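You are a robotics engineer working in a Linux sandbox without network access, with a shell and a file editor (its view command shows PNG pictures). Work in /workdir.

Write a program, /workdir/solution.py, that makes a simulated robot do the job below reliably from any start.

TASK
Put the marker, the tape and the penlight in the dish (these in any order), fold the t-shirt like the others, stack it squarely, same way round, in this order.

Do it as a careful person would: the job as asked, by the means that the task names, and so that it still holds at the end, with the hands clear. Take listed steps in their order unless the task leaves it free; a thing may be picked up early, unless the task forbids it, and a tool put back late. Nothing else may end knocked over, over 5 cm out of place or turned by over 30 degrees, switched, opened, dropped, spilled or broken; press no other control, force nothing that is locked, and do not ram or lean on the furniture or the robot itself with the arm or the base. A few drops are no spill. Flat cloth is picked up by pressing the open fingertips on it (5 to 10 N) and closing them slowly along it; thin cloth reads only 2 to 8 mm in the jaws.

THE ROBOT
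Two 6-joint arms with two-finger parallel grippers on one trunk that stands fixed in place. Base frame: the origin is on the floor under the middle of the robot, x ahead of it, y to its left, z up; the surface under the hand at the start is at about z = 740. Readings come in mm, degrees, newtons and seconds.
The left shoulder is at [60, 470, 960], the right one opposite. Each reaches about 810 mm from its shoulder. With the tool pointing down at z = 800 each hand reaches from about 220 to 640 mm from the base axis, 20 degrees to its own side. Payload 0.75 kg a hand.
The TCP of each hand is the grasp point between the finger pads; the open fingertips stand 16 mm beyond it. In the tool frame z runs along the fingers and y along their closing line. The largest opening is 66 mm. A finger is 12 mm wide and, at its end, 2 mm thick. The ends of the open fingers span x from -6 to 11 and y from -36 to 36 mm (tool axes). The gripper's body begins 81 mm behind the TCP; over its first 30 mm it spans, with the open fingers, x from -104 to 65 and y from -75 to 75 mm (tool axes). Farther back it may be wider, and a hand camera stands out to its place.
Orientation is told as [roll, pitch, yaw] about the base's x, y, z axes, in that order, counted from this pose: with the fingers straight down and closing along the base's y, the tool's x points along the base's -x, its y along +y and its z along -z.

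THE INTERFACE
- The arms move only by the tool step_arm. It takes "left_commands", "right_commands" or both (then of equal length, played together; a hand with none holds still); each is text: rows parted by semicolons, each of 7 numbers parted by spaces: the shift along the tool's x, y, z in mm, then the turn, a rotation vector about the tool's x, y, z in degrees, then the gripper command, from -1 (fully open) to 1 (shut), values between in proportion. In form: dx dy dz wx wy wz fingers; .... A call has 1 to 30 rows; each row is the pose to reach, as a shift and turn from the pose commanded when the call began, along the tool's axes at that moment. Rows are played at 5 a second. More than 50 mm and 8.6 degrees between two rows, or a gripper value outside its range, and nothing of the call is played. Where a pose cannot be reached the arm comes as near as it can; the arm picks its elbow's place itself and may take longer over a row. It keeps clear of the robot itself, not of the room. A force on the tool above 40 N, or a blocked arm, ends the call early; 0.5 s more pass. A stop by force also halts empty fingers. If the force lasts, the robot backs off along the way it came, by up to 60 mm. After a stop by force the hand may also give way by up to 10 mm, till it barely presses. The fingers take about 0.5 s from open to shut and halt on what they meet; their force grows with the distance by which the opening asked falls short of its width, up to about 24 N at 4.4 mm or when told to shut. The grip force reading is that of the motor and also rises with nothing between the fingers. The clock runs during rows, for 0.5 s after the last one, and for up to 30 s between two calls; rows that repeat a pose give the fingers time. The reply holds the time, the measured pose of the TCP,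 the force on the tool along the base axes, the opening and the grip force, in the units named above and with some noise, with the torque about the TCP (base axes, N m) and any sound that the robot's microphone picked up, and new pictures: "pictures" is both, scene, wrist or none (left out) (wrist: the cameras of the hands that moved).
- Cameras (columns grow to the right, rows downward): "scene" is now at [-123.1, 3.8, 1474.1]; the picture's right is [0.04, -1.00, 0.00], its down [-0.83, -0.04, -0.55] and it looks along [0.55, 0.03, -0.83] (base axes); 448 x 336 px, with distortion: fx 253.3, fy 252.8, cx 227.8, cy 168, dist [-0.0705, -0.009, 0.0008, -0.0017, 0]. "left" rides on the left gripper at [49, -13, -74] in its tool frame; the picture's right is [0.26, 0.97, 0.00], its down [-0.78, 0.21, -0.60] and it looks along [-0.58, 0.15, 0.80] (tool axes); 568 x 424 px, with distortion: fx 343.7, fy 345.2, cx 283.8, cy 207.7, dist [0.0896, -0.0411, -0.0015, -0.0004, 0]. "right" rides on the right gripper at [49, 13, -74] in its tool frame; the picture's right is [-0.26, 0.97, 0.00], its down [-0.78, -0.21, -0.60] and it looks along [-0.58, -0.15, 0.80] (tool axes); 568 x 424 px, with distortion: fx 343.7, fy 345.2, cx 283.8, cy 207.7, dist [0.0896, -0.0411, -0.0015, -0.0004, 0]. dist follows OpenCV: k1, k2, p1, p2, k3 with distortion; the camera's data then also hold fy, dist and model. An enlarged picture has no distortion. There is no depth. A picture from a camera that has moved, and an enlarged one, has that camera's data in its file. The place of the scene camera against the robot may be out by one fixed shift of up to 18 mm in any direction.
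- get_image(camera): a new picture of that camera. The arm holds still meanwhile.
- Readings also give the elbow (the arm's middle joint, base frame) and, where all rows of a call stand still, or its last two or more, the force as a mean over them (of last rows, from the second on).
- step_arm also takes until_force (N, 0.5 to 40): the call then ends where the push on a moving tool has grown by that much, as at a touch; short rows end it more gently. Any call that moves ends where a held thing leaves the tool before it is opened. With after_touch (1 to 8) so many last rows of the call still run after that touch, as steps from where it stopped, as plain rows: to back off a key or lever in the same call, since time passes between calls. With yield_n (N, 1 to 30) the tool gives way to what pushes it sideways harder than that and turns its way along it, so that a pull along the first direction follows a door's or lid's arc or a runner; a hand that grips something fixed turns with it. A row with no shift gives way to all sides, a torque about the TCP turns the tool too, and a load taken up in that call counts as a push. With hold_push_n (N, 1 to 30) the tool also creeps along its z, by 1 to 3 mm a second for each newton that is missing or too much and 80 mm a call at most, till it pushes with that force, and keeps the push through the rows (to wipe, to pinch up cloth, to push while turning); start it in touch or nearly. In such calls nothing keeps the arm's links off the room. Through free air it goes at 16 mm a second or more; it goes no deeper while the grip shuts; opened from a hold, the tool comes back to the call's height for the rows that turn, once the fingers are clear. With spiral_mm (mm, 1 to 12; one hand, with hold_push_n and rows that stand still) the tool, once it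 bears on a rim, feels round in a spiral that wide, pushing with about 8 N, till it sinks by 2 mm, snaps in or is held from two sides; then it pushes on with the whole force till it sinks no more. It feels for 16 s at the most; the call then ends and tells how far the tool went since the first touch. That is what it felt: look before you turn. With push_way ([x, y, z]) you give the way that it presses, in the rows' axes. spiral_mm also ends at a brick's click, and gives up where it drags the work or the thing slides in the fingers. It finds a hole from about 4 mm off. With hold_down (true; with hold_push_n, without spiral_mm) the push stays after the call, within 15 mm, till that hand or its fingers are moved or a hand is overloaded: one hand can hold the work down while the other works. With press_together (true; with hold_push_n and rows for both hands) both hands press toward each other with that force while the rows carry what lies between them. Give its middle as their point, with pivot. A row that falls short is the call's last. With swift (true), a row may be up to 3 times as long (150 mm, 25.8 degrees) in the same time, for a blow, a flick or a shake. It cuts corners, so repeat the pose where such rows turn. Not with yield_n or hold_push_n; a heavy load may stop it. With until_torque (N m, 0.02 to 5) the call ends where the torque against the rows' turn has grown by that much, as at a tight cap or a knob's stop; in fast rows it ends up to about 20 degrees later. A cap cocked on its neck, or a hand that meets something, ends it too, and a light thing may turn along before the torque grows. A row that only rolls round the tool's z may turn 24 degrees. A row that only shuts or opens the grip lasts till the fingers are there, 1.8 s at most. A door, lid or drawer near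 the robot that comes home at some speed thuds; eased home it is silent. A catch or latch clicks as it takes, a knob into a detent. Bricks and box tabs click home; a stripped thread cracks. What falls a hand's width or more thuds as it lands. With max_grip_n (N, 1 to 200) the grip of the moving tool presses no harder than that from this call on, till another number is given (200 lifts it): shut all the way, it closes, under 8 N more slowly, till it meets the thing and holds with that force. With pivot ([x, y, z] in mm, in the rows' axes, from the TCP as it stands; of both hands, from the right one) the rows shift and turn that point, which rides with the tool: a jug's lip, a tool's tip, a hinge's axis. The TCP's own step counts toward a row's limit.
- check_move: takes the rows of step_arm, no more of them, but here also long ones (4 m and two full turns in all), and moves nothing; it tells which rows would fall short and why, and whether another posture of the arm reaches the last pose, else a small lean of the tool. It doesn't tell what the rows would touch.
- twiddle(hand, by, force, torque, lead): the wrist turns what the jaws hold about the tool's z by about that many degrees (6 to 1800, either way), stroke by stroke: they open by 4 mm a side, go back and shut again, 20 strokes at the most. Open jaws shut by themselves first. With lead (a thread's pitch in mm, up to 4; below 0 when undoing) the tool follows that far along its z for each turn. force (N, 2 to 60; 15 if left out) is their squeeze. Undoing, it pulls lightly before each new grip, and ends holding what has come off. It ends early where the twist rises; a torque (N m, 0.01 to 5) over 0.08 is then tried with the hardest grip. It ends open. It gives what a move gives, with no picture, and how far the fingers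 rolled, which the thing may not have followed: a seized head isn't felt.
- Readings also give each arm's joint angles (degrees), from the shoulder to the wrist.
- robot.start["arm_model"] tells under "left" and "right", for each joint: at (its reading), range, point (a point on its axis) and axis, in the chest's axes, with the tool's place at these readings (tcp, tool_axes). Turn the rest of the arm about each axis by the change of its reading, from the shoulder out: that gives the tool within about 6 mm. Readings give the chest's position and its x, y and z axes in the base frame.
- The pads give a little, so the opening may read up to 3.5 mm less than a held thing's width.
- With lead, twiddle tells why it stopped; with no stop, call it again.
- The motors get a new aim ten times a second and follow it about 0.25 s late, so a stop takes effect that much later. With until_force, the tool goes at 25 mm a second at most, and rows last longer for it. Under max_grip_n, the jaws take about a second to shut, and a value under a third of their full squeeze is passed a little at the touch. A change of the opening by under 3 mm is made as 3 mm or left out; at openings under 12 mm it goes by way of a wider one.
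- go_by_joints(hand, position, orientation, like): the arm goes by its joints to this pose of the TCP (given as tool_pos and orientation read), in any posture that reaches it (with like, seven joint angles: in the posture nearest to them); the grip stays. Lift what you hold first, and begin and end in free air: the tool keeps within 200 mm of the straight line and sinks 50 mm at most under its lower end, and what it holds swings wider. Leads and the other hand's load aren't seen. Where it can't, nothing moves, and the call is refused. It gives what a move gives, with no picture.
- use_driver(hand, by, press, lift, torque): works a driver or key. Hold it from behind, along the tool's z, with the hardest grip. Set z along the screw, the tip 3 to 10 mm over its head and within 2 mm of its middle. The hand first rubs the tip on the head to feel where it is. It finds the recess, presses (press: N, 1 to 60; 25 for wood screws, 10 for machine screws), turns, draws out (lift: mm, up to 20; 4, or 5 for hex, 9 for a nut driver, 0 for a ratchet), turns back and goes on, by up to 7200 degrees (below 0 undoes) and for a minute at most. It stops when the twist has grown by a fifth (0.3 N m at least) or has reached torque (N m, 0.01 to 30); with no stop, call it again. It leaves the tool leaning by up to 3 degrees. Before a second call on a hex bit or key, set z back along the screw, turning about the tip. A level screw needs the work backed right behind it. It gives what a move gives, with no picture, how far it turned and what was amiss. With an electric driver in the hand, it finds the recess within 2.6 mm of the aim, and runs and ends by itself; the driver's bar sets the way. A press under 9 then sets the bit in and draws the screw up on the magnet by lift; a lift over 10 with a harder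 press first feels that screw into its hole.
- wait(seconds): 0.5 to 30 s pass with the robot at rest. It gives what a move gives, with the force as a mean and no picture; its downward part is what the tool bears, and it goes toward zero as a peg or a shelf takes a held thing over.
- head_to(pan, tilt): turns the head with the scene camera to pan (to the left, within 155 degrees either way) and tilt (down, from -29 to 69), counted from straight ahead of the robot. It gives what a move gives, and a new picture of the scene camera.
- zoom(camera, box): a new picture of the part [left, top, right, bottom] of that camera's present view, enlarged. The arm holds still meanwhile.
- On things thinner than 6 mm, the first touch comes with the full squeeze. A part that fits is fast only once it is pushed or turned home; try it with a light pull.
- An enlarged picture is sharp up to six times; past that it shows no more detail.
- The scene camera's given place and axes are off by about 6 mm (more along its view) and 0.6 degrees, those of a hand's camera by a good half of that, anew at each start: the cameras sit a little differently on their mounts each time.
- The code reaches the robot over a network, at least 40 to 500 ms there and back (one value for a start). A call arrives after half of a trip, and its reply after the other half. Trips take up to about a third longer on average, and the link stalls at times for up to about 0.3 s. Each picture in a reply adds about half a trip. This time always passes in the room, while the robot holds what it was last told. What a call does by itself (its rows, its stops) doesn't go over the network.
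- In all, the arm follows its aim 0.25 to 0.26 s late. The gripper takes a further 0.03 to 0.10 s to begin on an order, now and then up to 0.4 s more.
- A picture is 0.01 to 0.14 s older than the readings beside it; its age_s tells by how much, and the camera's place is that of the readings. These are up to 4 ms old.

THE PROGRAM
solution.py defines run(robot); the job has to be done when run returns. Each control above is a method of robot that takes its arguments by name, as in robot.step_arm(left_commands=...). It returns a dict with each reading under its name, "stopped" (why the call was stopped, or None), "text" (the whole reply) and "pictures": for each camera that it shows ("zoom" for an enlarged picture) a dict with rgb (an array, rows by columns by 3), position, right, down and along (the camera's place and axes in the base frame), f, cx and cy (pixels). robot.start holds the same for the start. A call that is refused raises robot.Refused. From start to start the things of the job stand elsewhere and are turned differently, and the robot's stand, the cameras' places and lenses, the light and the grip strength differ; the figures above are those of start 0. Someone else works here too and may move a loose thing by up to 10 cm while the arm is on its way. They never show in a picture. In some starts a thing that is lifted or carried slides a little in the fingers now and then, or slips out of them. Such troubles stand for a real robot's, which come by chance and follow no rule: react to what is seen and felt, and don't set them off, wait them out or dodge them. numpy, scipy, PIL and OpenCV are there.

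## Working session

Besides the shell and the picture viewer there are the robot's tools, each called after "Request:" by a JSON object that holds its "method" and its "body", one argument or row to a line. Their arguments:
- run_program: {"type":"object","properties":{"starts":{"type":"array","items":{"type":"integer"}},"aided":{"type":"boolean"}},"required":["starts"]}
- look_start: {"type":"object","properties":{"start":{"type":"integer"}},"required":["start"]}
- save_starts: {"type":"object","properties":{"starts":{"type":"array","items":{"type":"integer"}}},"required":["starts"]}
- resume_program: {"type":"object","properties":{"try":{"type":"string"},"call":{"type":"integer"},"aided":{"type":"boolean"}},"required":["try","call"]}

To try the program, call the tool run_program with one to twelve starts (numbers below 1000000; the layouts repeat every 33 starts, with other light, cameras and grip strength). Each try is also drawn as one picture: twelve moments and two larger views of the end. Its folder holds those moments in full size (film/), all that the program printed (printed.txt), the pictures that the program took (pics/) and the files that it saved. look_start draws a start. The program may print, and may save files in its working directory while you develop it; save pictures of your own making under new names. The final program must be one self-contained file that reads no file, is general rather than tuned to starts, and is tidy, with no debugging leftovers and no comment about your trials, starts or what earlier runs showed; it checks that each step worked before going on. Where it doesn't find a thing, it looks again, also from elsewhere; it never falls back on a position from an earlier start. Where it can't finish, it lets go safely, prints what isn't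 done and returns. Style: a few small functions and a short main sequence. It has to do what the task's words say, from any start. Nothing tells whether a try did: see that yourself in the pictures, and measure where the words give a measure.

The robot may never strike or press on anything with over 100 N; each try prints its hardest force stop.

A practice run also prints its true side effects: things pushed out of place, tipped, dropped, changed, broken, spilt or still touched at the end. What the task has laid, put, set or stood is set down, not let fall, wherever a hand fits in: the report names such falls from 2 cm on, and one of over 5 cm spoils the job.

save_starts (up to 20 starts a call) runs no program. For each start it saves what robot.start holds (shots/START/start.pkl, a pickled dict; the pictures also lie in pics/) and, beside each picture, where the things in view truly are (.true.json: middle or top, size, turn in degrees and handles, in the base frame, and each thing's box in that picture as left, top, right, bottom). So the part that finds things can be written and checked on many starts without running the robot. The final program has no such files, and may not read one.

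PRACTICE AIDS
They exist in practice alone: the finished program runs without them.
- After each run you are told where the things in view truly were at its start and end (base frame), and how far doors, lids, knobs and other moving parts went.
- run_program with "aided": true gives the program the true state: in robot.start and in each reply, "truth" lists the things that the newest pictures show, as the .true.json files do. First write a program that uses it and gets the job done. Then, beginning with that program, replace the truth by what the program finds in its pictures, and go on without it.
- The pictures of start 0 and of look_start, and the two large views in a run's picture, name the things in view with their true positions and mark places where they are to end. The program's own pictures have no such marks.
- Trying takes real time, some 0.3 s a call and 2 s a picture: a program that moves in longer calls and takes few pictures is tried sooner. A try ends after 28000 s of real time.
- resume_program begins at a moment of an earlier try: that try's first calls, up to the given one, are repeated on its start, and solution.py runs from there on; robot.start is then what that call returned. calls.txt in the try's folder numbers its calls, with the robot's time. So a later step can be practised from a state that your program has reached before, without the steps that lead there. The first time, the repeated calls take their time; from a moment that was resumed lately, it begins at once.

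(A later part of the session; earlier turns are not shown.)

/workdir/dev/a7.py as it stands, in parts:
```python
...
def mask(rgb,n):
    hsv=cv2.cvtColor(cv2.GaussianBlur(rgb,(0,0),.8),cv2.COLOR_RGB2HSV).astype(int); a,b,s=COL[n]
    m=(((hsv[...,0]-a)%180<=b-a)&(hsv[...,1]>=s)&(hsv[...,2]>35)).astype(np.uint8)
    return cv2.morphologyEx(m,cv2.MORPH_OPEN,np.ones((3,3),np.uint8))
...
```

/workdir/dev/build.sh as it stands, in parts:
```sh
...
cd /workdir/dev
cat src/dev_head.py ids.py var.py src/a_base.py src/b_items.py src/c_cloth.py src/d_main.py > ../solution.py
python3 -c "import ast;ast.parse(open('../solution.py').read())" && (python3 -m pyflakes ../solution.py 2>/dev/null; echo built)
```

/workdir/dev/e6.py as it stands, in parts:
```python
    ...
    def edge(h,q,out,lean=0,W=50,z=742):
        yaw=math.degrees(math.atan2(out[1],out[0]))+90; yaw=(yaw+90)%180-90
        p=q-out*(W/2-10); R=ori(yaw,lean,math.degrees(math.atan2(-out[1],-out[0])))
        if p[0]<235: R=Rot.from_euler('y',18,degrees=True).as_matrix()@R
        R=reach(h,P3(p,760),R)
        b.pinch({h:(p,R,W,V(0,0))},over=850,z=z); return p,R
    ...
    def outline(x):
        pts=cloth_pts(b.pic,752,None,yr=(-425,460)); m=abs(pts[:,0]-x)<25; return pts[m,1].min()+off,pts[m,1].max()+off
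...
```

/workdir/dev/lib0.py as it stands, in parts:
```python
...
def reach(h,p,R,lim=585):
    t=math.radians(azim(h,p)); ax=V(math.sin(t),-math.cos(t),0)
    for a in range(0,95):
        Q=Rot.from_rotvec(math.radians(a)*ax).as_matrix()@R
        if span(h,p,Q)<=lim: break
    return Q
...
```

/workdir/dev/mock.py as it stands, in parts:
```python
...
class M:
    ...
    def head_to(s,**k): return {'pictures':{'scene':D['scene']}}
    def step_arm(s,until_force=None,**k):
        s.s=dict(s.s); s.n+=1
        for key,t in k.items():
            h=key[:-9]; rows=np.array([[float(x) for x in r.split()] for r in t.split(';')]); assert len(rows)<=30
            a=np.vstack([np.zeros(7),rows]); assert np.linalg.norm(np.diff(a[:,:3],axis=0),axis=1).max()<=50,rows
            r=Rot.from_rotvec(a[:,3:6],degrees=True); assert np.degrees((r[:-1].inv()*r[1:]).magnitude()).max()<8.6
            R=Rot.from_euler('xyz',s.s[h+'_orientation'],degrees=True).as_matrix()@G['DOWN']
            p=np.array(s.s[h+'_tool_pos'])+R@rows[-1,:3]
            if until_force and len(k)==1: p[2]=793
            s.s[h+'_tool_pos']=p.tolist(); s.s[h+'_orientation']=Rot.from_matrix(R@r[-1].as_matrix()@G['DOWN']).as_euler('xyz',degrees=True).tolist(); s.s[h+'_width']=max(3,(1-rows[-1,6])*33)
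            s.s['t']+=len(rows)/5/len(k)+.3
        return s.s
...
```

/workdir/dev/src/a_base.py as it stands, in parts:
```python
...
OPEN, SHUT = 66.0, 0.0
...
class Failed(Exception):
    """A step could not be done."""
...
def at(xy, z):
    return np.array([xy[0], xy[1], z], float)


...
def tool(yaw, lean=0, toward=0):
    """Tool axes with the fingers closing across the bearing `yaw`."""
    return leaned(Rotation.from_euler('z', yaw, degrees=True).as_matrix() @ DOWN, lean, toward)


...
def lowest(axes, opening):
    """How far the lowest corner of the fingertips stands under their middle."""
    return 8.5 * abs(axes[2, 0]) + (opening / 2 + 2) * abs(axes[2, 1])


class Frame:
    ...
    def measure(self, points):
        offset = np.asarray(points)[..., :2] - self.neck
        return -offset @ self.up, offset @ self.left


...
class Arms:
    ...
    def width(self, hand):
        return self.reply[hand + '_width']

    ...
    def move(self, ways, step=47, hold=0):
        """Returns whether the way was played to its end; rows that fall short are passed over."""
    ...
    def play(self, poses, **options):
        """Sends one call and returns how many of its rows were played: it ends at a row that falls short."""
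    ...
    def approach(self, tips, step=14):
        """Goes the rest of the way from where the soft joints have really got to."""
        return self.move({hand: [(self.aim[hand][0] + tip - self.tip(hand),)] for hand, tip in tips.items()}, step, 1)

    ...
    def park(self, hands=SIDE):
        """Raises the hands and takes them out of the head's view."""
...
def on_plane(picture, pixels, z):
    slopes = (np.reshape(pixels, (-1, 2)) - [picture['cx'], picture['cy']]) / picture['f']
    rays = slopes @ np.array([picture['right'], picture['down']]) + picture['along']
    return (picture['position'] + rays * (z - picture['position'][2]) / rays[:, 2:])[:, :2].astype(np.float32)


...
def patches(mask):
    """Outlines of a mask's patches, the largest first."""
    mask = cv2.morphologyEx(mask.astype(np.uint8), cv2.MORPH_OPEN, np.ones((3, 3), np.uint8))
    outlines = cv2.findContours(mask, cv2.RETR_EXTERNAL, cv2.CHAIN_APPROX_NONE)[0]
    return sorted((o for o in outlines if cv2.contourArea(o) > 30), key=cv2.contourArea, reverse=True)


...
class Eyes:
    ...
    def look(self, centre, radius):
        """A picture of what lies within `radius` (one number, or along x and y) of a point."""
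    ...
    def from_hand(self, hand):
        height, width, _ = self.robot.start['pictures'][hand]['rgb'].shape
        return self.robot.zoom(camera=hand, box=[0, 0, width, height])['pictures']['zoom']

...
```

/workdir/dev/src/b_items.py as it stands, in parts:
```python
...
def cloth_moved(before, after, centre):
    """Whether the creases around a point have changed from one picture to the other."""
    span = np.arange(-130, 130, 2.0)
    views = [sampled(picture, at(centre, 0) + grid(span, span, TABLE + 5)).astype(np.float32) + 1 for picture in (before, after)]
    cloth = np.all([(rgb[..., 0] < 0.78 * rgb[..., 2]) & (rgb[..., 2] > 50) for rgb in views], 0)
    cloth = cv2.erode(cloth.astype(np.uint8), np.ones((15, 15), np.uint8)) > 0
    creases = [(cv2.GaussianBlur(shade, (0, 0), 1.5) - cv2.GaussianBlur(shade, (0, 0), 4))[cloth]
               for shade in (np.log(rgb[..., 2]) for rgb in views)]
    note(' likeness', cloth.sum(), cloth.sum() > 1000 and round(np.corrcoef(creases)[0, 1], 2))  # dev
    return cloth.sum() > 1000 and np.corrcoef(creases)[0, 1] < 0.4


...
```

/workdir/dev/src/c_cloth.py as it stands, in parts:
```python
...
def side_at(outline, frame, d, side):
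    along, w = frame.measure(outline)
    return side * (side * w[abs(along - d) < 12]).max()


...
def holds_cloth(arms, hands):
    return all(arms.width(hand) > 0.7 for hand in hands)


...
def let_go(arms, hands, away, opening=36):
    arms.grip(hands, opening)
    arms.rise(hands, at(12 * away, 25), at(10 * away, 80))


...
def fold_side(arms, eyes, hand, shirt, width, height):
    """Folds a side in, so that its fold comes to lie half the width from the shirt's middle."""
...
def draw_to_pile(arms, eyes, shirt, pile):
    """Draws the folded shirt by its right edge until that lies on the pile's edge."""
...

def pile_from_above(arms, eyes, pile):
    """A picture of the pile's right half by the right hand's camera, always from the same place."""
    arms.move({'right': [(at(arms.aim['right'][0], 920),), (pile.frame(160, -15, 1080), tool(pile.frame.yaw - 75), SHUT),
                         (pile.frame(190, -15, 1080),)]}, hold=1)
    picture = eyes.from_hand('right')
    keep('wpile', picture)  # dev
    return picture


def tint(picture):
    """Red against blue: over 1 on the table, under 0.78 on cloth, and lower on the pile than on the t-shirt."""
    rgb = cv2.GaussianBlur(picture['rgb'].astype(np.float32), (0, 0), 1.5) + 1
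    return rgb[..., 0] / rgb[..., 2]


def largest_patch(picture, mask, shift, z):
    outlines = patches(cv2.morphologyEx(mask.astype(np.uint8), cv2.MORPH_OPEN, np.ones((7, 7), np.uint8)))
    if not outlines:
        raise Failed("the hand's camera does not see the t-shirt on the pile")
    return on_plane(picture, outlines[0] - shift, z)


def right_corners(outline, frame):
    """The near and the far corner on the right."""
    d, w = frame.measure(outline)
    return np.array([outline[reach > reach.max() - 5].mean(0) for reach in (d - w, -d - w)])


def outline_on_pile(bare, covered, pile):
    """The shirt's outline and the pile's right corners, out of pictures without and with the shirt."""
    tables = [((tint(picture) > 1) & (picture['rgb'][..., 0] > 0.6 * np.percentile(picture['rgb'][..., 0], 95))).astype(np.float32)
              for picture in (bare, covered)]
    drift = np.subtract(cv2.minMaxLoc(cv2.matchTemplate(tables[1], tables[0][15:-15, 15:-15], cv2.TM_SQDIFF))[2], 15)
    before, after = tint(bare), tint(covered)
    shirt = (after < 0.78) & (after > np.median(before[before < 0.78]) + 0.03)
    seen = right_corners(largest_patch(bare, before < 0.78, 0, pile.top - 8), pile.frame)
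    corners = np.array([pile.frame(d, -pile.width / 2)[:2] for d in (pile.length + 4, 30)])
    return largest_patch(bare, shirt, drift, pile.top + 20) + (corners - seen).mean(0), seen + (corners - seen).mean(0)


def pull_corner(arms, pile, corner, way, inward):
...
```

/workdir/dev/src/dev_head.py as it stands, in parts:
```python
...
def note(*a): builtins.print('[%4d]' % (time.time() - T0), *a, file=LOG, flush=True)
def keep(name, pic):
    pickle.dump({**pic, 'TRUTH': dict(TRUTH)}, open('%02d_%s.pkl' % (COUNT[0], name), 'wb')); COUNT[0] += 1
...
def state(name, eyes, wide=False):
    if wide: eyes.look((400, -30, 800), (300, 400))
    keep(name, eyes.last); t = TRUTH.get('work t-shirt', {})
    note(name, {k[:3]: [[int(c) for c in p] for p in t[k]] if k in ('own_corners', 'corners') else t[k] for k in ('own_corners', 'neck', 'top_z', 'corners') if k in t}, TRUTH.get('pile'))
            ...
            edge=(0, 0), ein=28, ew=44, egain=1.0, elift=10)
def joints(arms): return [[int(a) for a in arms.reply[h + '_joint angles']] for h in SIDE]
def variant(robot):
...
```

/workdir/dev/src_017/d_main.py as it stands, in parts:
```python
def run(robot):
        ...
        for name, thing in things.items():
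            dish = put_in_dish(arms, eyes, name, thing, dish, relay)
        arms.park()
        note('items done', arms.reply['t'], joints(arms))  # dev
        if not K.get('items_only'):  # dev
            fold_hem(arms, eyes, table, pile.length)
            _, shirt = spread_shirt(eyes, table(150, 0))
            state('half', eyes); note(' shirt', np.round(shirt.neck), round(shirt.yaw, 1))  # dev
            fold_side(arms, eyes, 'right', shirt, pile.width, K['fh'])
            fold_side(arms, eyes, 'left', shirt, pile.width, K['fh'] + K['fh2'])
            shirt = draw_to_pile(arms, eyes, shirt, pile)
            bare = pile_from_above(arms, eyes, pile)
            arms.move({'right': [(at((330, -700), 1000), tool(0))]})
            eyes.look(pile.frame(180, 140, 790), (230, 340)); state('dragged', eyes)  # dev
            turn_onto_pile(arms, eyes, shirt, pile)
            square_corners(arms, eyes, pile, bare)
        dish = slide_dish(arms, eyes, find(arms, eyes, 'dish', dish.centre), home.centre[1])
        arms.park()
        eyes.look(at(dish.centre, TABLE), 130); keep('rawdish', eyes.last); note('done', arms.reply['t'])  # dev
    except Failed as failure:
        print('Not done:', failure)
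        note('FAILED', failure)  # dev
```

View /workdir/dev/out/c.png

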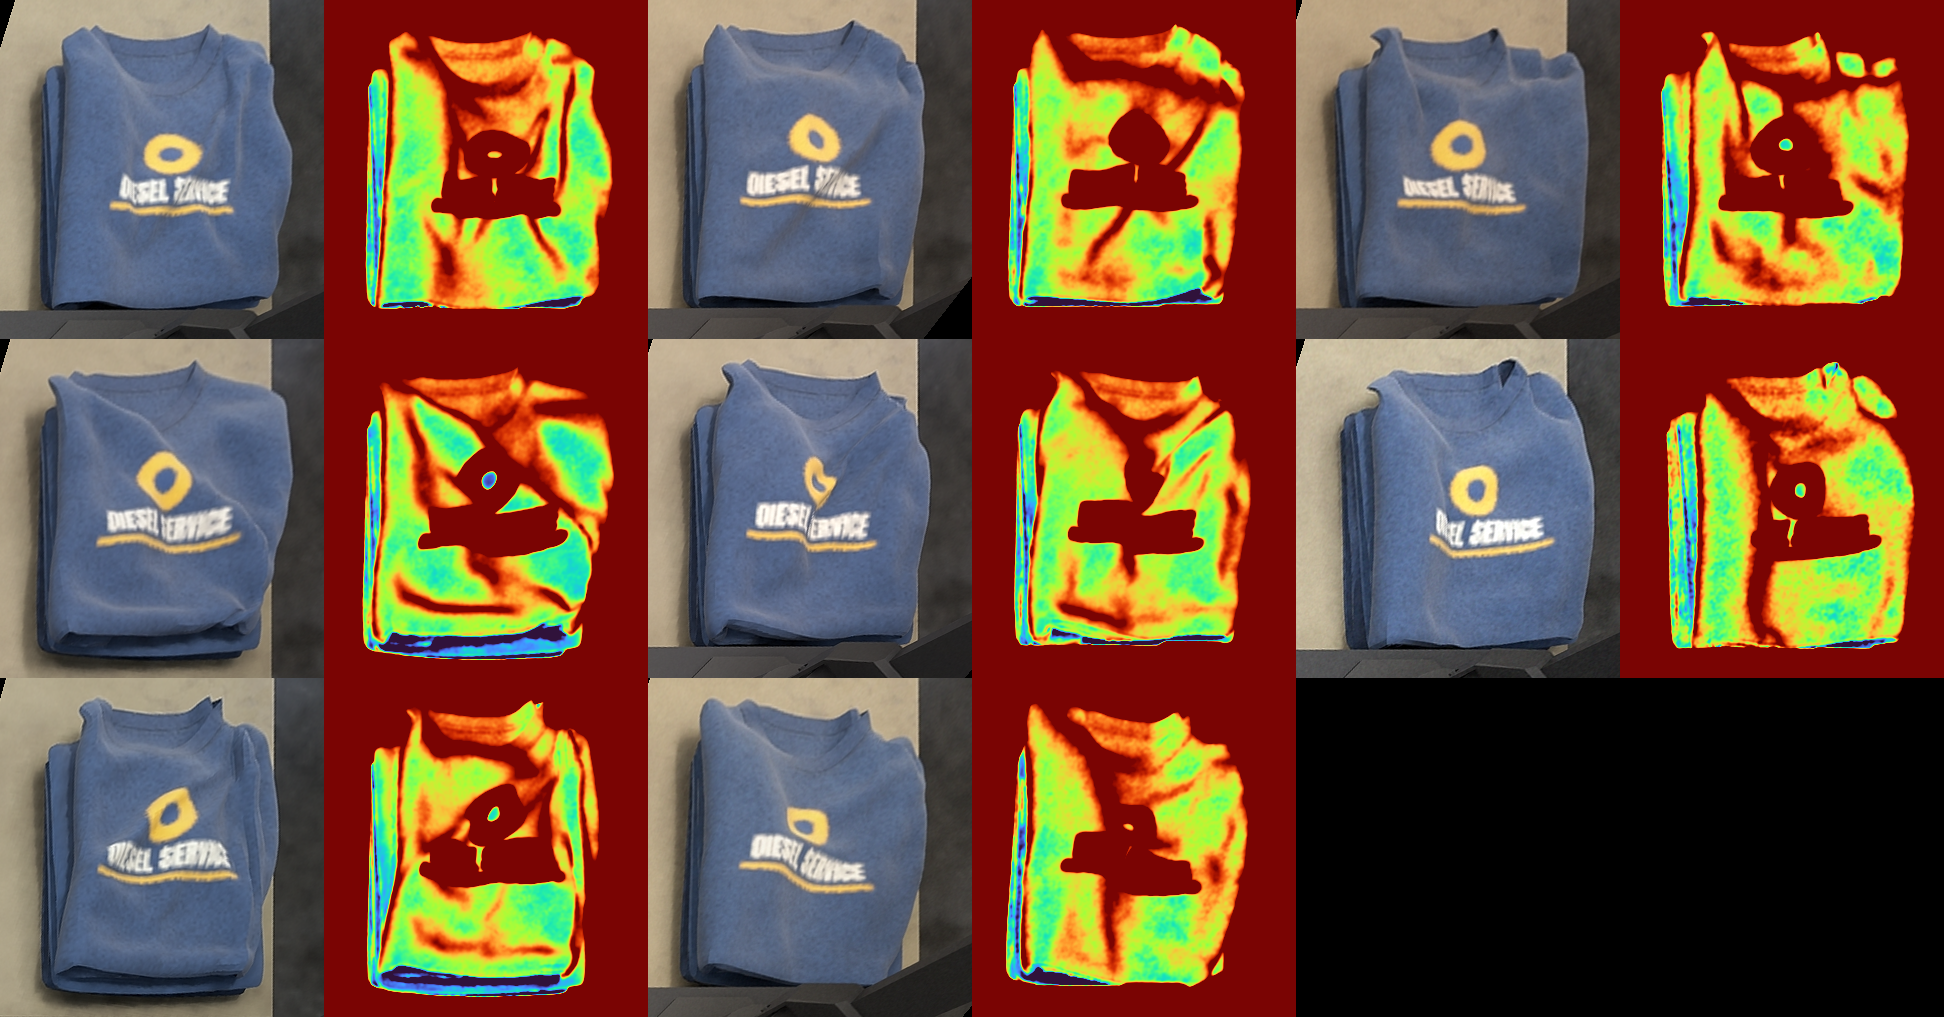

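```bash
cd /workdir/dev; cp -r src src_018; python3 - <<'E'
def sub(f,a,b):
    s=open(f).read(); assert s.count(a)>=1,(f,a); open(f,'w').write(s.replace(a,b))
A,B,C,D,H='src/a_base.py','src/b_items.py','src/c_cloth.py','src/d_main.py','src/dev_head.py'
sub(B,"np.corrcoef(creases)[0, 1] < 0.4","np.corrcoef(creases)[0, 1] < 0.7")
s=open(C).read()
a=s.index('def pile_from_above')
s=s[:a]+'''def pile_from_above(arms, eyes, pile):
    """Pictures of the pile's right and left side by the right hand's camera, always from the same places."""
    pictures = {}
    arms.move({'right': [(at(arms.aim['right'][0], 920),), (pile.frame(160, -15, 1080), tool(pile.frame.yaw - 75), SHUT)]})
    for side, w in ((-1, -15), (1, 186)):
        arms.move({'right': [(pile.frame(190, w, 1080),)]}, hold=2)
        pictures[side] = eyes.from_hand('right')
        keep('wpile%d' % (side > 0), pictures[side])  # dev
    return pictures


def tint(picture):
    """Red against blue: over 1 on the table, under 0.78 on cloth, and lower on the pile than on the t-shirt."""
    rgb = cv2.GaussianBlur(picture['rgb'].astype(np.float32), (0, 0), 1.5) + 1
    return rgb[..., 0] / rgb[..., 2]


def largest_patch(picture, mask, z):
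    outlines = patches(cv2.morphologyEx(mask.astype(np.uint8), cv2.MORPH_OPEN, np.ones((7, 7), np.uint8)))
    if not outlines:
        raise Failed("the hand's camera does not see the t-shirt on the pile")
    return on_plane(picture, outlines[0], z)


def corners_of(outline, frame, side):
    """The near and the far corner on one side."""
    d, w = frame.measure(outline)
    return np.array([outline[reach > reach.max() - 5].mean(0) for reach in (side * w + d, side * w - d)])


def outlines_on_pile(bare, covered, pile, side):
    """One side of the pile and of the shirt on it, both shifted so that the pile's lies where it was surveyed."""
    before, after = tint(bare), tint(covered)
    under = largest_patch(bare, before < 0.78, pile.top - 8)
    over = largest_patch(covered, (after < 0.78) & (after > np.median(before[before < 0.78]) + 0.03), pile.top + 17)
    surveyed = [pile.frame(d, side * pile.width / 2)[:2] for d in (pile.length + 4, 30)]
    shift = (surveyed - corners_of(under, pile.frame, side)).mean(0)
    return under + shift, over + shift


def inset(under, over, frame, d, side):
    """How far the shirt's edge lies inside the pile's."""
    return side * (side_at(under, frame, d, side) - side_at(over, frame, d, side))


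def pinch_on_pile(arms, pile, place, side):
    """Takes the shirt by its edge with a light push, the outer finger on the pile."""
    axes = tool(pile.frame.yaw, K['elean'], pile.frame.yaw - 90 * side)
    low = pile.top + lowest(axes, K['ew'])
    arms.move({'right': [(at(place, low + 110), axes, K['ew']), (at(place, low + 42),)]})
    arms.approach({'right': at(place, low + 28)})
    arms.approach({'right': at(place, low + K['edepth'])})
    tip, f = arms.aim['right'][0], arms.reply['right_force']
    z = arms.tip('right')[2] - low  # dev
    slide = at(-side * K['eroll'] * pile.frame.left, 0)
    rows = [(tip + part * slide, axes, (1 - part) * K['ew']) for part in [0] * 5 * bool(K['push']) + [0.2, 0.4, 0.6, 0.8, 1, 1]]
    arms.play({'right': rows}, **({'hold_push_n': K['push']} if K['push'] else {}))
    note(' ppinch', round(z), f, round(arms.tip('right')[2] - low), arms.reply['right_force'], arms.width('right'))  # dev
    return holds_cloth(arms, ['right'])


def pull_edge(arms, pile, edge, way, side):
    """Takes the shirt's edge at a point and carries it along the way."""
    place = edge[:2] - side * (K['ew'] / 2 - 8) * pile.frame.left
    if pinch_on_pile(arms, pile, place, side):
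        goal = place + way - side * K['eback'] * pile.frame.left
        here = arms.tip('right')[:2]
        arms.shift(['right'], (0, 0, K['elift']), at(goal - here, K['elift']), step=12)
        note(' held', arms.width('right'))  # dev
        arms.approach({'right': at(goal, pile.top + 14)})
    let_go(arms, ['right'], side * pile.frame.left, K['ew'])


def square_corners(arms, eyes, pile, bare):
    """Pulls the corners that trailed in the turn out to the pile's."""
    frame = pile.frame
    for turn in range(K['rounds'] + 1):
        covered = pile_from_above(arms, eyes, pile)
        pulls = []
        arms.move({'right': [(at((330, -780), 1040), tool(0))]}); eyes.look(pile.frame(180, 0, 790), (230, 200)); state('end%d' % turn, eyes)  # dev
        for side in (-1, 1):
            under, over = outlines_on_pile(bare[side], covered[side], pile, side)
            ends = [frame.measure(outline)[0][side * frame.measure(outline)[1] > 55] for outline in (under, over)]
            note(' side', side, 'insets', [round(inset(under, over, frame, d, side)) for d in (55, 120, 190, 260, pile.length - 25)], 'far', round(ends[1].min() - ends[0].min()), 'near', round(ends[0].max() - ends[1].max()))  # dev
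            for d, ahead in ((min(ends[1].max() - 35, pile.length - 20), K['nahead']), (K['fd'], K['fahead']))[::K['order']]:
                lag = inset(under, over, frame, d, side)
                if lag > K['tol'][side > 0] and (side < 0 or (turn and d < 100)):
                    pulls.append((frame(d, side_at(over, frame, d, side)), side * min(lag, K['limit']) * frame.left + ahead * frame.up, side))
        if not pulls or turn == K['rounds']:
            return
        for pull in pulls:
            pull_edge(arms, pile, *pull)
'''
open(C,'w').write(s)
sub(D,"""            shirt = draw_to_pile(arms, eyes, shirt, pile)
            bare = pile_from_above(arms, eyes, pile)
""","""            shirt = draw_to_pile(arms, eyes, shirt, pile)
""")
sub(D,"""            fold_side(arms, eyes, 'right'""","""            bare = pile_from_above(arms, eyes, pile)
            arms.park(['right'])
            fold_side(arms, eyes, 'right'""")
s=open(H).read()
a=s.index('BASE = '); b=s.index('def joints')
s=s[:a]+'''BASE = dict(hw=195, W=44, out=8, land=118, apex=-15, run=30, lean=-35, endz=22, back=430, taut=19, ahead=8, more=4,
            cuff=225, slack=(24, 24), skew=(0, 0), farc=100, fzig={}, fh=28, fh2=0, drag_d=190, lift=35, gap=-12, tw=50, roll=(15, 15),
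            turn_d=194, arc=45, zig={}, leans=(20, -25, -35), turn_step=35, pics=1, endw=38, endh=23,
            rounds=2, tol=(20, 28), limit=55, order=1, fd=62, fahead=8, nahead=-4,
            ew=44, elift=24, elean=14, edepth=4, push=7, eroll=0, eback=10)
'''+s[b:]
open(H,'w').write(s)
sub('mock.py',"def step_arm(s,until_force=None,**k):","def step_arm(s,until_force=None,hold_push_n=None,**k):")
E
cat > var.py <<'E'
VAR={0:dict(), 1:dict(push=0,edepth=-1), 5:dict(eroll=12), 8:dict(order=-1,push=0,edepth=-1,eroll=12),
 2:dict(gap=0,endw=42,turn_d=200), 7:dict(gap=-25,push=10,elean=8), 9:dict(turn_d=186,push=0,edepth=1,elean=22,eroll=8), 10:dict(zig={.25:25,.65:0},turn_d=200,order=-1),
 11:dict(pics=0,gap=0,push=5,eroll=12,ew=54), 3:dict(roll=(22,22),turn_step=47,elift=14), 12:dict(roll=(15,8),arc=60,push=0,edepth=-1,elean=0,eroll=15), 20:dict(roll=(0,15),leans=(20,-10,-20),elift=35,order=-1)}
E
./build.sh; python3 mock.py 2 3 8 9; tail -12 /tmp/mock/log.txt | cut -c1-200
```

```text
built
2 128 200.40000000000015
3 128 200.80000000000004
8 128 199.80000000000007
9 128 198.40000000000012
[   1]  held 3
[   1] end1 {'cor': [[526, -438, 793], [191, -448, 797], [193, -677, 777], [507, -723, 799]]} None
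[   1]  side -1 insets [22, 0, -8, 10, 78] far 16 near 28
[   1]  side 1 insets [-3, -3, -11, -60, -3] far 16 near 27
[   1]  ppinch 1 [0.6, 0.2, 0.1] 1 [0.6, 0.2, 0.1] 3
[   1]  held 3
[   1]  ppinch 1 [0.6, 0.2, 0.1] 1 [0.6, 0.2, 0.1] 3
[   1]  held 3
[   1] end2 {'cor': [[526, -438, 793], [191, -448, 797], [193, -677, 777], [507, -723, 799]]} None
[   1]  side -1 insets [22, 0, -8, 10, 78] far 16 near 28
[   1]  side 1 insets [-3, -3, -11, -60, -3] far 16 near 27
[   1] done 198.40000000000012
```

```bash
cd /workdir; ls; ls dev dev/src; wc -l solution.py dev/src/*; cat dev/var.py
```

```text
__pycache__
dev
pics
runs
shots
solution.py
start0
dev:
a1.py
a2.py
a3.py
a4.py
a5.py
a6.py
a7.py
a8.py
build.sh
d1.py
e1.py
e2.py
e3.py
e4.py
e5.py
e6.py
ids.py
jaw.py
jaw2.py
jaw3.py
lib0.py
mock.py
mont.py
out
p1.py
p2.py
p3.py
p4.py
p5.py
p6.py
row.py
seq.py
src
src_014
src_015
src_016
src_017
src_018
st.py
t1.py
tn.py
var.py
viz.py

dev/src:
a_base.py
b_items.py
c_cloth.py
d_main.py
dev_head.py
  983 solution.py
  356 dev/src/a_base.py
  201 dev/src/b_items.py
  363 dev/src/c_cloth.py
   38 dev/src/d_main.py
   21 dev/src/dev_head.py
 1962 total
VAR={0:dict(), 1:dict(push=0,edepth=-1), 5:dict(eroll=12), 8:dict(order=-1,push=0,edepth=-1,eroll=12),
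 2:dict(gap=0,endw=42,turn_d=200), 7:dict(gap=-25,push=10,elean=8), 9:dict(turn_d=186,push=0,edepth=1,elean=22,eroll=8), 10:dict(zig={.25:25,.65:0},turn_d=200,order=-1),
 11:dict(pics=0,gap=0,push=5,eroll=12,ew=54), 3:dict(roll=(22,22),turn_step=47,elift=14), 12:dict(roll=(15,8),arc=60,push=0,edepth=-1,elean=0,eroll=15), 20:dict(roll=(0,15),leans=(20,-10,-20),elift=35,order=-1)}
```

Request:
{"method": "run_program", "body": {
  "starts": [0,1,5,8,2,7,9,10,11,3,12,20],
  "aided": true
}}

```text
start 0: the program ran to its end; ended at 343 s after 262 calls; force stops 0; side effects: none; picture: runs/019_start0/film.png
truly, at the start (base frame, mm): marker middle [273.0, -326.0, 751.0], turned -13.0 degrees; dish top [314.0, 303.0, 744.0], turned -106.0 degrees; tape middle [431.0, -345.0, 753.0], turned -73.0 degrees; penlight middle [623.0, 333.0, 749.0], turned 114.0 degrees; work t-shirt middle [490.0, -58.0, 750.0], its own corners (two of the hem, then the upper outer ends) [[252.0, -292.0, 742.0], [181.0, 175.0, 750.0], [569.0, 280.0, 747.0], [679.0, -398.0, 744.0]], the middle of its top edge [723.0, -59.0, 742.0], 73% lying open; dish middle [314.0, 303.0, 755.0], turned -106.0 degrees
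truly, at the end (base frame, mm): marker middle [299.0, 271.0, 755.0], turned 168.0 degrees; dish top [312.0, 309.0, 744.0], turned -103.0 degrees; tape middle [364.0, 298.0, 757.0], turned -13.0 degrees; penlight middle [294.0, 350.0, 753.0], turned 168.0 degrees; work t-shirt middle [359.0, -566.0, 794.0], its own corners (two of the hem, then the upper outer ends) [[472.0, -449.0, 804.0], [468.0, -661.0, 797.0], [382.0, -558.0, 794.0], [352.0, -493.0, 781.0]], the middle of its top edge [550.0, -563.0, 781.0], 29% lying open; folded t-shirt middle [381.0, -584.0, 769.0], turned -88.0 degrees; folded t-shirt middle [399.0, -590.0, 749.0], turned -91.0 degrees

start 1: the program ran to its end; ended at 397 s after 275 calls; force stops 0; side effects: none; picture: runs/019_start1/film.png
truly, at the start (base frame, mm): marker middle [333.0, -344.0, 751.0], turned 27.0 degrees; dish top [308.0, 309.0, 744.0], turned -91.0 degrees; tape middle [462.0, -349.0, 753.0], turned -96.0 degrees; penlight middle [543.0, 386.0, 749.0], turned -2.0 degrees; work t-shirt middle [490.0, -58.0, 750.0], its own corners (two of the hem, then the upper outer ends) [[252.0, -292.0, 742.0], [181.0, 175.0, 750.0], [569.0, 280.0, 747.0], [679.0, -398.0, 744.0]], the middle of its top edge [723.0, -59.0, 742.0], 73% lying open; dish middle [308.0, 309.0, 755.0], turned -91.0 degrees
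truly, at the end (base frame, mm): marker middle [297.0, 286.0, 755.0], turned -179.0 degrees; dish top [303.0, 320.0, 744.0], turned -90.0 degrees; tape middle [352.0, 330.0, 757.0], turned 1.0 degrees; penlight middle [280.0, 363.0, 753.0], turned 6.0 degrees; work t-shirt middle [355.0, -573.0, 794.0], its own corners (two of the hem, then the upper outer ends) [[459.0, -453.0, 800.0], [469.0, -674.0, 790.0], [395.0, -550.0, 797.0], [342.0, -496.0, 791.0]], the middle of its top edge [541.0, -563.0, 781.0], 28% lying open; folded t-shirt middle [374.0, -594.0, 769.0], turned -85.0 degrees; folded t-shirt middle [391.0, -594.0, 749.0], turned -87.0 degrees

start 5: the program ran to its end; ended at 316 s after 262 calls; force stops 0; side effects: none; picture: runs/019_start5/film.png
truly, at the start (base frame, mm): marker middle [279.0, -356.0, 751.0], turned 4.0 degrees; dish top [315.0, 272.0, 744.0], turned -83.0 degrees; tape middle [470.0, -362.0, 753.0], turned -109.0 degrees; penlight middle [568.0, 382.0, 749.0], turned -2.0 degrees; work t-shirt middle [490.0, -58.0, 750.0], its own corners (two of the hem, then the upper outer ends) [[252.0, -292.0, 742.0], [181.0, 175.0, 750.0], [569.0, 280.0, 747.0], [679.0, -398.0, 744.0]], the middle of its top edge [723.0, -59.0, 742.0], 73% lying open; dish middle [315.0, 272.0, 755.0], turned -83.0 degrees
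truly, at the end (base frame, mm): marker middle [330.0, 241.0, 755.0], turned -164.0 degrees; dish top [321.0, 280.0, 744.0], turned -76.0 degrees; tape middle [374.0, 292.0, 757.0], turned 13.0 degrees; penlight middle [284.0, 306.0, 753.0], turned 15.0 degrees; work t-shirt middle [376.0, -569.0, 794.0], its own corners (two of the hem, then the upper outer ends) [[491.0, -456.0, 800.0], [483.0, -687.0, 793.0], [398.0, -560.0, 794.0], [363.0, -505.0, 780.0]], the middle of its top edge [566.0, -556.0, 781.0], 28% lying open; folded t-shirt middle [382.0, -586.0, 769.0], turned -89.0 degrees; folded t-shirt middle [400.0, -592.0, 749.0], turned -91.0 degrees

start 8: the program ran to its end; ended at 343 s after 261 calls; force stops 0; side effects: none; picture: runs/019_start8/film.png
truly, at the start (base frame, mm): marker middle [296.0, -342.0, 751.0], turned -32.0 degrees; dish top [356.0, 277.0, 744.0], turned -100.0 degrees; tape middle [476.0, -343.0, 753.0], turned -84.0 degrees; penlight middle [559.0, 372.0, 749.0], turned -119.0 degrees; work t-shirt middle [490.0, -58.0, 750.0], its own corners (two of the hem, then the upper outer ends) [[252.0, -292.0, 742.0], [181.0, 175.0, 750.0], [569.0, 280.0, 747.0], [679.0, -398.0, 744.0]], the middle of its top edge [723.0, -59.0, 742.0], 73% lying open; dish middle [356.0, 277.0, 755.0], turned -100.0 degrees
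truly, at the end (base frame, mm): marker middle [364.0, 241.0, 755.0], turned 176.0 degrees; dish top [365.0, 283.0, 744.0], turned -95.0 degrees; tape middle [418.0, 273.0, 757.0], turned -5.0 degrees; penlight middle [348.0, 316.0, 753.0], turned 176.0 degrees; work t-shirt middle [362.0, -571.0, 794.0], its own corners (two of the hem, then the upper outer ends) [[497.0, -471.0, 799.0], [473.0, -670.0, 787.0], [401.0, -571.0, 790.0], [356.0, -503.0, 780.0]], the middle of its top edge [553.0, -557.0, 781.0], 29% lying open; folded t-shirt middle [381.0, -585.0, 769.0], turned -89.0 degrees; folded t-shirt middle [399.0, -591.0, 749.0], turned -91.0 degrees

start 2: the program ran to its end; ended at 389 s after 272 calls; force stops 0; side effects: none; picture: runs/019_start2/film.png
truly, at the start (base frame, mm): marker middle [390.0, -339.0, 751.0], turned 3.0 degrees; dish top [413.0, 285.0, 744.0], turned -76.0 degrees; tape middle [511.0, -370.0, 753.0], turned -51.0 degrees; penlight middle [606.0, 350.0, 749.0], turned 158.0 degrees; work t-shirt middle [590.0, -58.0, 750.0], its own corners (two of the hem, then the upper outer ends) [[352.0, -292.0, 742.0], [281.0, 175.0, 750.0], [669.0, 280.0, 747.0], [779.0, -398.0, 744.0]], the middle of its top edge [823.0, -59.0, 742.0], 73% lying open
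truly, at the end (base frame, mm): marker middle [402.0, 261.0, 755.0], turned -176.0 degrees; dish top [402.0, 297.0, 744.0], turned -83.0 degrees; tape middle [454.0, 308.0, 757.0], turned -175.0 degrees; penlight middle [374.0, 335.0, 753.0], turned -168.0 degrees; work t-shirt middle [464.0, -566.0, 791.0], its own corners (two of the hem, then the upper outer ends) [[546.0, -461.0, 800.0], [591.0, -675.0, 789.0], [488.0, -578.0, 792.0], [462.0, -476.0, 782.0]], the middle of its top edge [653.0, -541.0, 781.0], 29% lying open; folded t-shirt middle [475.0, -592.0, 769.0], turned -85.0 degrees; folded t-shirt middle [491.0, -593.0, 749.0], turned -87.0 degrees

start 7: the program ran to its end; ended at 469 s after 275 calls; force stops 0; side effects: none; picture: runs/019_start7/film.png
truly, at the start (base frame, mm): marker middle [269.0, -334.0, 751.0], turned -2.0 degrees; dish top [297.0, 370.0, 744.0], turned -84.0 degrees; tape middle [453.0, -322.0, 753.0], turned -82.0 degrees; penlight middle [487.0, 429.0, 749.0], turned 98.0 degrees; work t-shirt middle [490.0, -8.0, 750.0], its own corners (two of the hem, then the upper outer ends) [[252.0, -242.0, 742.0], [181.0, 225.0, 750.0], [569.0, 330.0, 747.0], [679.0, -348.0, 744.0]], the middle of its top edge [723.0, -9.0, 742.0], 73% lying open; dish middle [297.0, 370.0, 755.0], turned -84.0 degrees
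truly, at the end (base frame, mm): marker middle [304.0, 348.0, 755.0], turned -175.0 degrees; dish top [299.0, 381.0, 744.0], turned -85.0 degrees; tape middle [353.0, 390.0, 757.0], turned 1.0 degrees; penlight middle [280.0, 421.0, 753.0], turned -171.0 degrees; work t-shirt middle [356.0, -517.0, 794.0], its own corners (two of the hem, then the upper outer ends) [[488.0, -487.0, 798.0], [456.0, -637.0, 796.0], [384.0, -515.0, 798.0], [362.0, -502.0, 780.0]], the middle of its top edge [542.0, -526.0, 781.0], 27% lying open; folded t-shirt middle [381.0, -537.0, 769.0], turned -88.0 degrees; folded t-shirt middle [399.0, -543.0, 749.0], turned -91.0 degrees; dish middle [299.0, 381.0, 755.0], turned -85.0 degrees

start 9: the program ran to its end; ended at 413 s after 262 calls; force stops 0; side effects: none; picture: runs/019_start9/film.png
truly, at the start (base frame, mm): marker middle [306.0, -332.0, 751.0], turned -23.0 degrees; dish top [313.0, 294.0, 744.0], turned -98.0 degrees; tape middle [469.0, -342.0, 753.0], turned -92.0 degrees; penlight middle [603.0, 339.0, 749.0], turned 177.0 degrees; work t-shirt middle [490.0, -58.0, 750.0], its own corners (two of the hem, then the upper outer ends) [[252.0, -292.0, 742.0], [181.0, 175.0, 750.0], [569.0, 280.0, 747.0], [679.0, -398.0, 744.0]], the middle of its top edge [723.0, -59.0, 742.0], 73% lying open; dish middle [313.0, 294.0, 755.0], turned -98.0 degrees
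truly, at the end (base frame, mm): marker middle [321.0, 266.0, 755.0], turned -178.0 degrees; dish top [325.0, 303.0, 744.0], turned -91.0 degrees; tape middle [377.0, 303.0, 757.0], turned 1.0 degrees; penlight middle [301.0, 338.0, 753.0], turned -177.0 degrees; work t-shirt middle [368.0, -571.0, 793.0], its own corners (two of the hem, then the upper outer ends) [[482.0, -455.0, 788.0], [483.0, -646.0, 790.0], [407.0, -558.0, 791.0], [364.0, -521.0, 780.0]], the middle of its top edge [559.0, -556.0, 781.0], 30% lying open; folded t-shirt middle [382.0, -586.0, 769.0], turned -89.0 degrees; folded t-shirt middle [400.0, -592.0, 749.0], turned -91.0 degrees

start 10: the program ran to its end; ended at 330 s after 253 calls; force stops 0; side effects: none; picture: runs/019_start10/film.png
truly, at the start (base frame, mm): marker middle [321.0, -360.0, 751.0], turned -7.0 degrees; dish top [308.0, 309.0, 744.0], turned -90.0 degrees; tape middle [455.0, -359.0, 753.0], turned -78.0 degrees; penlight middle [507.0, 360.0, 749.0], turned 9.0 degrees; work t-shirt middle [490.0, -58.0, 750.0], its own corners (two of the hem, then the upper outer ends) [[252.0, -292.0, 742.0], [181.0, 175.0, 750.0], [569.0, 280.0, 747.0], [679.0, -398.0, 744.0]], the middle of its top edge [723.0, -59.0, 742.0], 73% lying open; dish middle [308.0, 309.0, 755.0], turned -90.0 degrees; folded t-shirt middle [382.0, -586.0, 769.0], turned -89.0 degrees; folded t-shirt middle [400.0, -593.0, 749.0], turned -91.0 degrees
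truly, at the end (base frame, mm): marker middle [297.0, 273.0, 755.0], turned 178.0 degrees; dish top [304.0, 313.0, 744.0], turned -91.0 degrees; tape middle [357.0, 311.0, 757.0], turned -3.0 degrees; penlight middle [277.0, 347.0, 753.0], turned -3.0 degrees; work t-shirt middle [373.0, -565.0, 793.0], its own corners (two of the hem, then the upper outer ends) [[478.0, -439.0, 795.0], [483.0, -671.0, 789.0], [394.0, -565.0, 795.0], [359.0, -467.0, 794.0]], the middle of its top edge [564.0, -551.0, 781.0], 30% lying open; folded t-shirt middle [382.0, -586.0, 769.0], turned -89.0 degrees; folded t-shirt middle [400.0, -592.0, 749.0], turned -91.0 degrees

start 11: the program ran to its end; ended at 361 s after 250 calls; force stops 0; side effects: none; picture: runs/019_start11/film.png
truly, at the start (base frame, mm): marker middle [270.0, -320.0, 751.0], turned 10.0 degrees; dish top [323.0, 278.0, 744.0], turned -99.0 degrees; tape middle [450.0, -333.0, 753.0], turned -97.0 degrees; penlight middle [519.0, 427.0, 749.0], turned 70.0 degrees; work t-shirt middle [490.0, -58.0, 750.0], its own corners (two of the hem, then the upper outer ends) [[252.0, -292.0, 742.0], [181.0, 175.0, 750.0], [569.0, 280.0, 747.0], [679.0, -398.0, 744.0]], the middle of its top edge [723.0, -59.0, 742.0], 73% lying open; dish middle [323.0, 278.0, 755.0], turned -99.0 degrees
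truly, at the end (base frame, mm): marker middle [288.0, 254.0, 755.0], turned 159.0 degrees; dish top [310.0, 288.0, 744.0], turned -108.0 degrees; tape middle [360.0, 273.0, 757.0], turned -22.0 degrees; penlight middle [293.0, 332.0, 753.0], turned -19.0 degrees; work t-shirt middle [362.0, -555.0, 791.0], its own corners (two of the hem, then the upper outer ends) [[477.0, -442.0, 796.0], [468.0, -678.0, 791.0], [409.0, -542.0, 789.0], [355.0, -455.0, 790.0]], the middle of its top edge [558.0, -554.0, 781.0], 31% lying open; folded t-shirt middle [382.0, -586.0, 769.0], turned -89.0 degrees; folded t-shirt middle [400.0, -592.0, 749.0], turned -91.0 degrees

start 3: the program ran to its end; ended at 197 s after 165 calls; force stops 0; side effects: none; picture: runs/019_start3/film.png
truly, at the start (base frame, mm): marker middle [372.0, -355.0, 751.0], turned -23.0 degrees; dish top [417.0, 321.0, 744.0], turned -78.0 degrees; tape middle [497.0, -373.0, 753.0], turned -81.0 degrees; penlight middle [583.0, 362.0, 749.0], turned -50.0 degrees; work t-shirt middle [590.0, -58.0, 750.0], its own corners (two of the hem, then the upper outer ends) [[352.0, -292.0, 742.0], [281.0, 175.0, 750.0], [669.0, 280.0, 747.0], [779.0, -398.0, 744.0]], the middle of its top edge [823.0, -59.0, 742.0], 73% lying open; dish middle [417.0, 321.0, 755.0], turned -78.0 degrees
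truly, at the end (base frame, mm): marker middle [427.0, 348.0, 755.0], turned -166.0 degrees; dish top [415.0, 390.0, 744.0], turned -76.0 degrees; tape middle [467.0, 404.0, 757.0], turned 13.0 degrees; penlight middle [377.0, 414.0, 753.0], turned 13.0 degrees; work t-shirt middle [583.0, -62.0, 749.0], its own corners (two of the hem, then the upper outer ends) [[370.0, -301.0, 742.0], [270.0, 128.0, 690.0], [669.0, 280.0, 747.0], [779.0, -398.0, 744.0]], the middle of its top edge [823.0, -59.0, 742.0], 76% lying open; dish middle [415.0, 390.0, 755.0], turned -76.0 degrees; folded t-shirt middle [482.0, -586.0, 769.0], turned -89.0 degrees; folded t-shirt middle [500.0, -593.0, 749.0], turned -91.0 degrees
Not done: taking the hem failed three times

start 12: the program ran to its end; ended at 379 s after 273 calls; force stops 2, the hardest at 46 N; side effects: none; picture: runs/019_start12/film.png
truly, at the start (base frame, mm): marker middle [317.0, -276.0, 751.0], turned 7.0 degrees; dish top [337.0, 365.0, 744.0], turned -93.0 degrees; tape middle [498.0, -295.0, 753.0], turned -96.0 degrees; penlight middle [568.0, 401.0, 749.0], turned -8.0 degrees; work t-shirt middle [540.0, -8.0, 750.0], its own corners (two of the hem, then the upper outer ends) [[302.0, -242.0, 742.0], [231.0, 225.0, 750.0], [619.0, 330.0, 747.0], [729.0, -348.0, 744.0]], the middle of its top edge [773.0, -9.0, 742.0], 73% lying open; dish middle [337.0, 365.0, 755.0], turned -93.0 degrees
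truly, at the end (base frame, mm): marker middle [322.0, 340.0, 755.0], turned 169.0 degrees; dish top [328.0, 375.0, 744.0], turned -99.0 degrees; tape middle [382.0, 372.0, 757.0], turned -10.0 degrees; penlight middle [308.0, 416.0, 753.0], turned -10.0 degrees; work t-shirt middle [414.0, -505.0, 794.0], its own corners (two of the hem, then the upper outer ends) [[541.0, -400.0, 793.0], [521.0, -615.0, 793.0], [447.0, -500.0, 790.0], [419.0, -459.0, 792.0]], the middle of its top edge [603.0, -514.0, 781.0], 28% lying open; folded t-shirt middle [432.0, -536.0, 769.0], turned -89.0 degrees; folded t-shirt middle [450.0, -543.0, 749.0], turned -91.0 degrees; dish middle [328.0, 375.0, 755.0], turned -99.0 degrees

start 20: the program ran to its end; ended at 150 s after 151 calls; force stops 0; side effects: none; picture: runs/019_start20/film.png
truly, at the start (base frame, mm): marker middle [279.0, -379.0, 751.0], turned -5.0 degrees; dish top [302.0, 288.0, 744.0], turned -109.0 degrees; tape middle [401.0, -389.0, 753.0], turned -107.0 degrees; penlight middle [442.0, 269.0, 749.0], turned -94.0 degrees; work t-shirt middle [490.0, -108.0, 750.0], its own corners (two of the hem, then the upper outer ends) [[252.0, -342.0, 742.0], [181.0, 125.0, 750.0], [569.0, 230.0, 747.0], [679.0, -448.0, 744.0]], the middle of its top edge [723.0, -109.0, 742.0], 73% lying open; dish middle [302.0, 288.0, 755.0], turned -109.0 degrees; folded t-shirt middle [382.0, -636.0, 769.0], turned -89.0 degrees
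truly, at the end (base frame, mm): marker middle [285.0, 295.0, 755.0], turned 161.0 degrees; dish top [302.0, 331.0, 744.0], turned -108.0 degrees; tape middle [351.0, 316.0, 757.0], turned -20.0 degrees; penlight middle [286.0, 371.0, 753.0], turned -16.0 degrees; work t-shirt middle [490.0, -108.0, 750.0], its own corners (two of the hem, then the upper outer ends) [[252.0, -342.0, 742.0], [182.0, 125.0, 750.0], [569.0, 230.0, 747.0], [679.0, -448.0, 744.0]], the middle of its top edge [723.0, -109.0, 742.0], 73% lying open; folded t-shirt middle [382.0, -636.0, 769.0], turned -89.0 degrees; folded t-shirt middle [400.0, -643.0, 749.0], turned -91.0 degrees
Not done: the dish is nowhere to be seen
```

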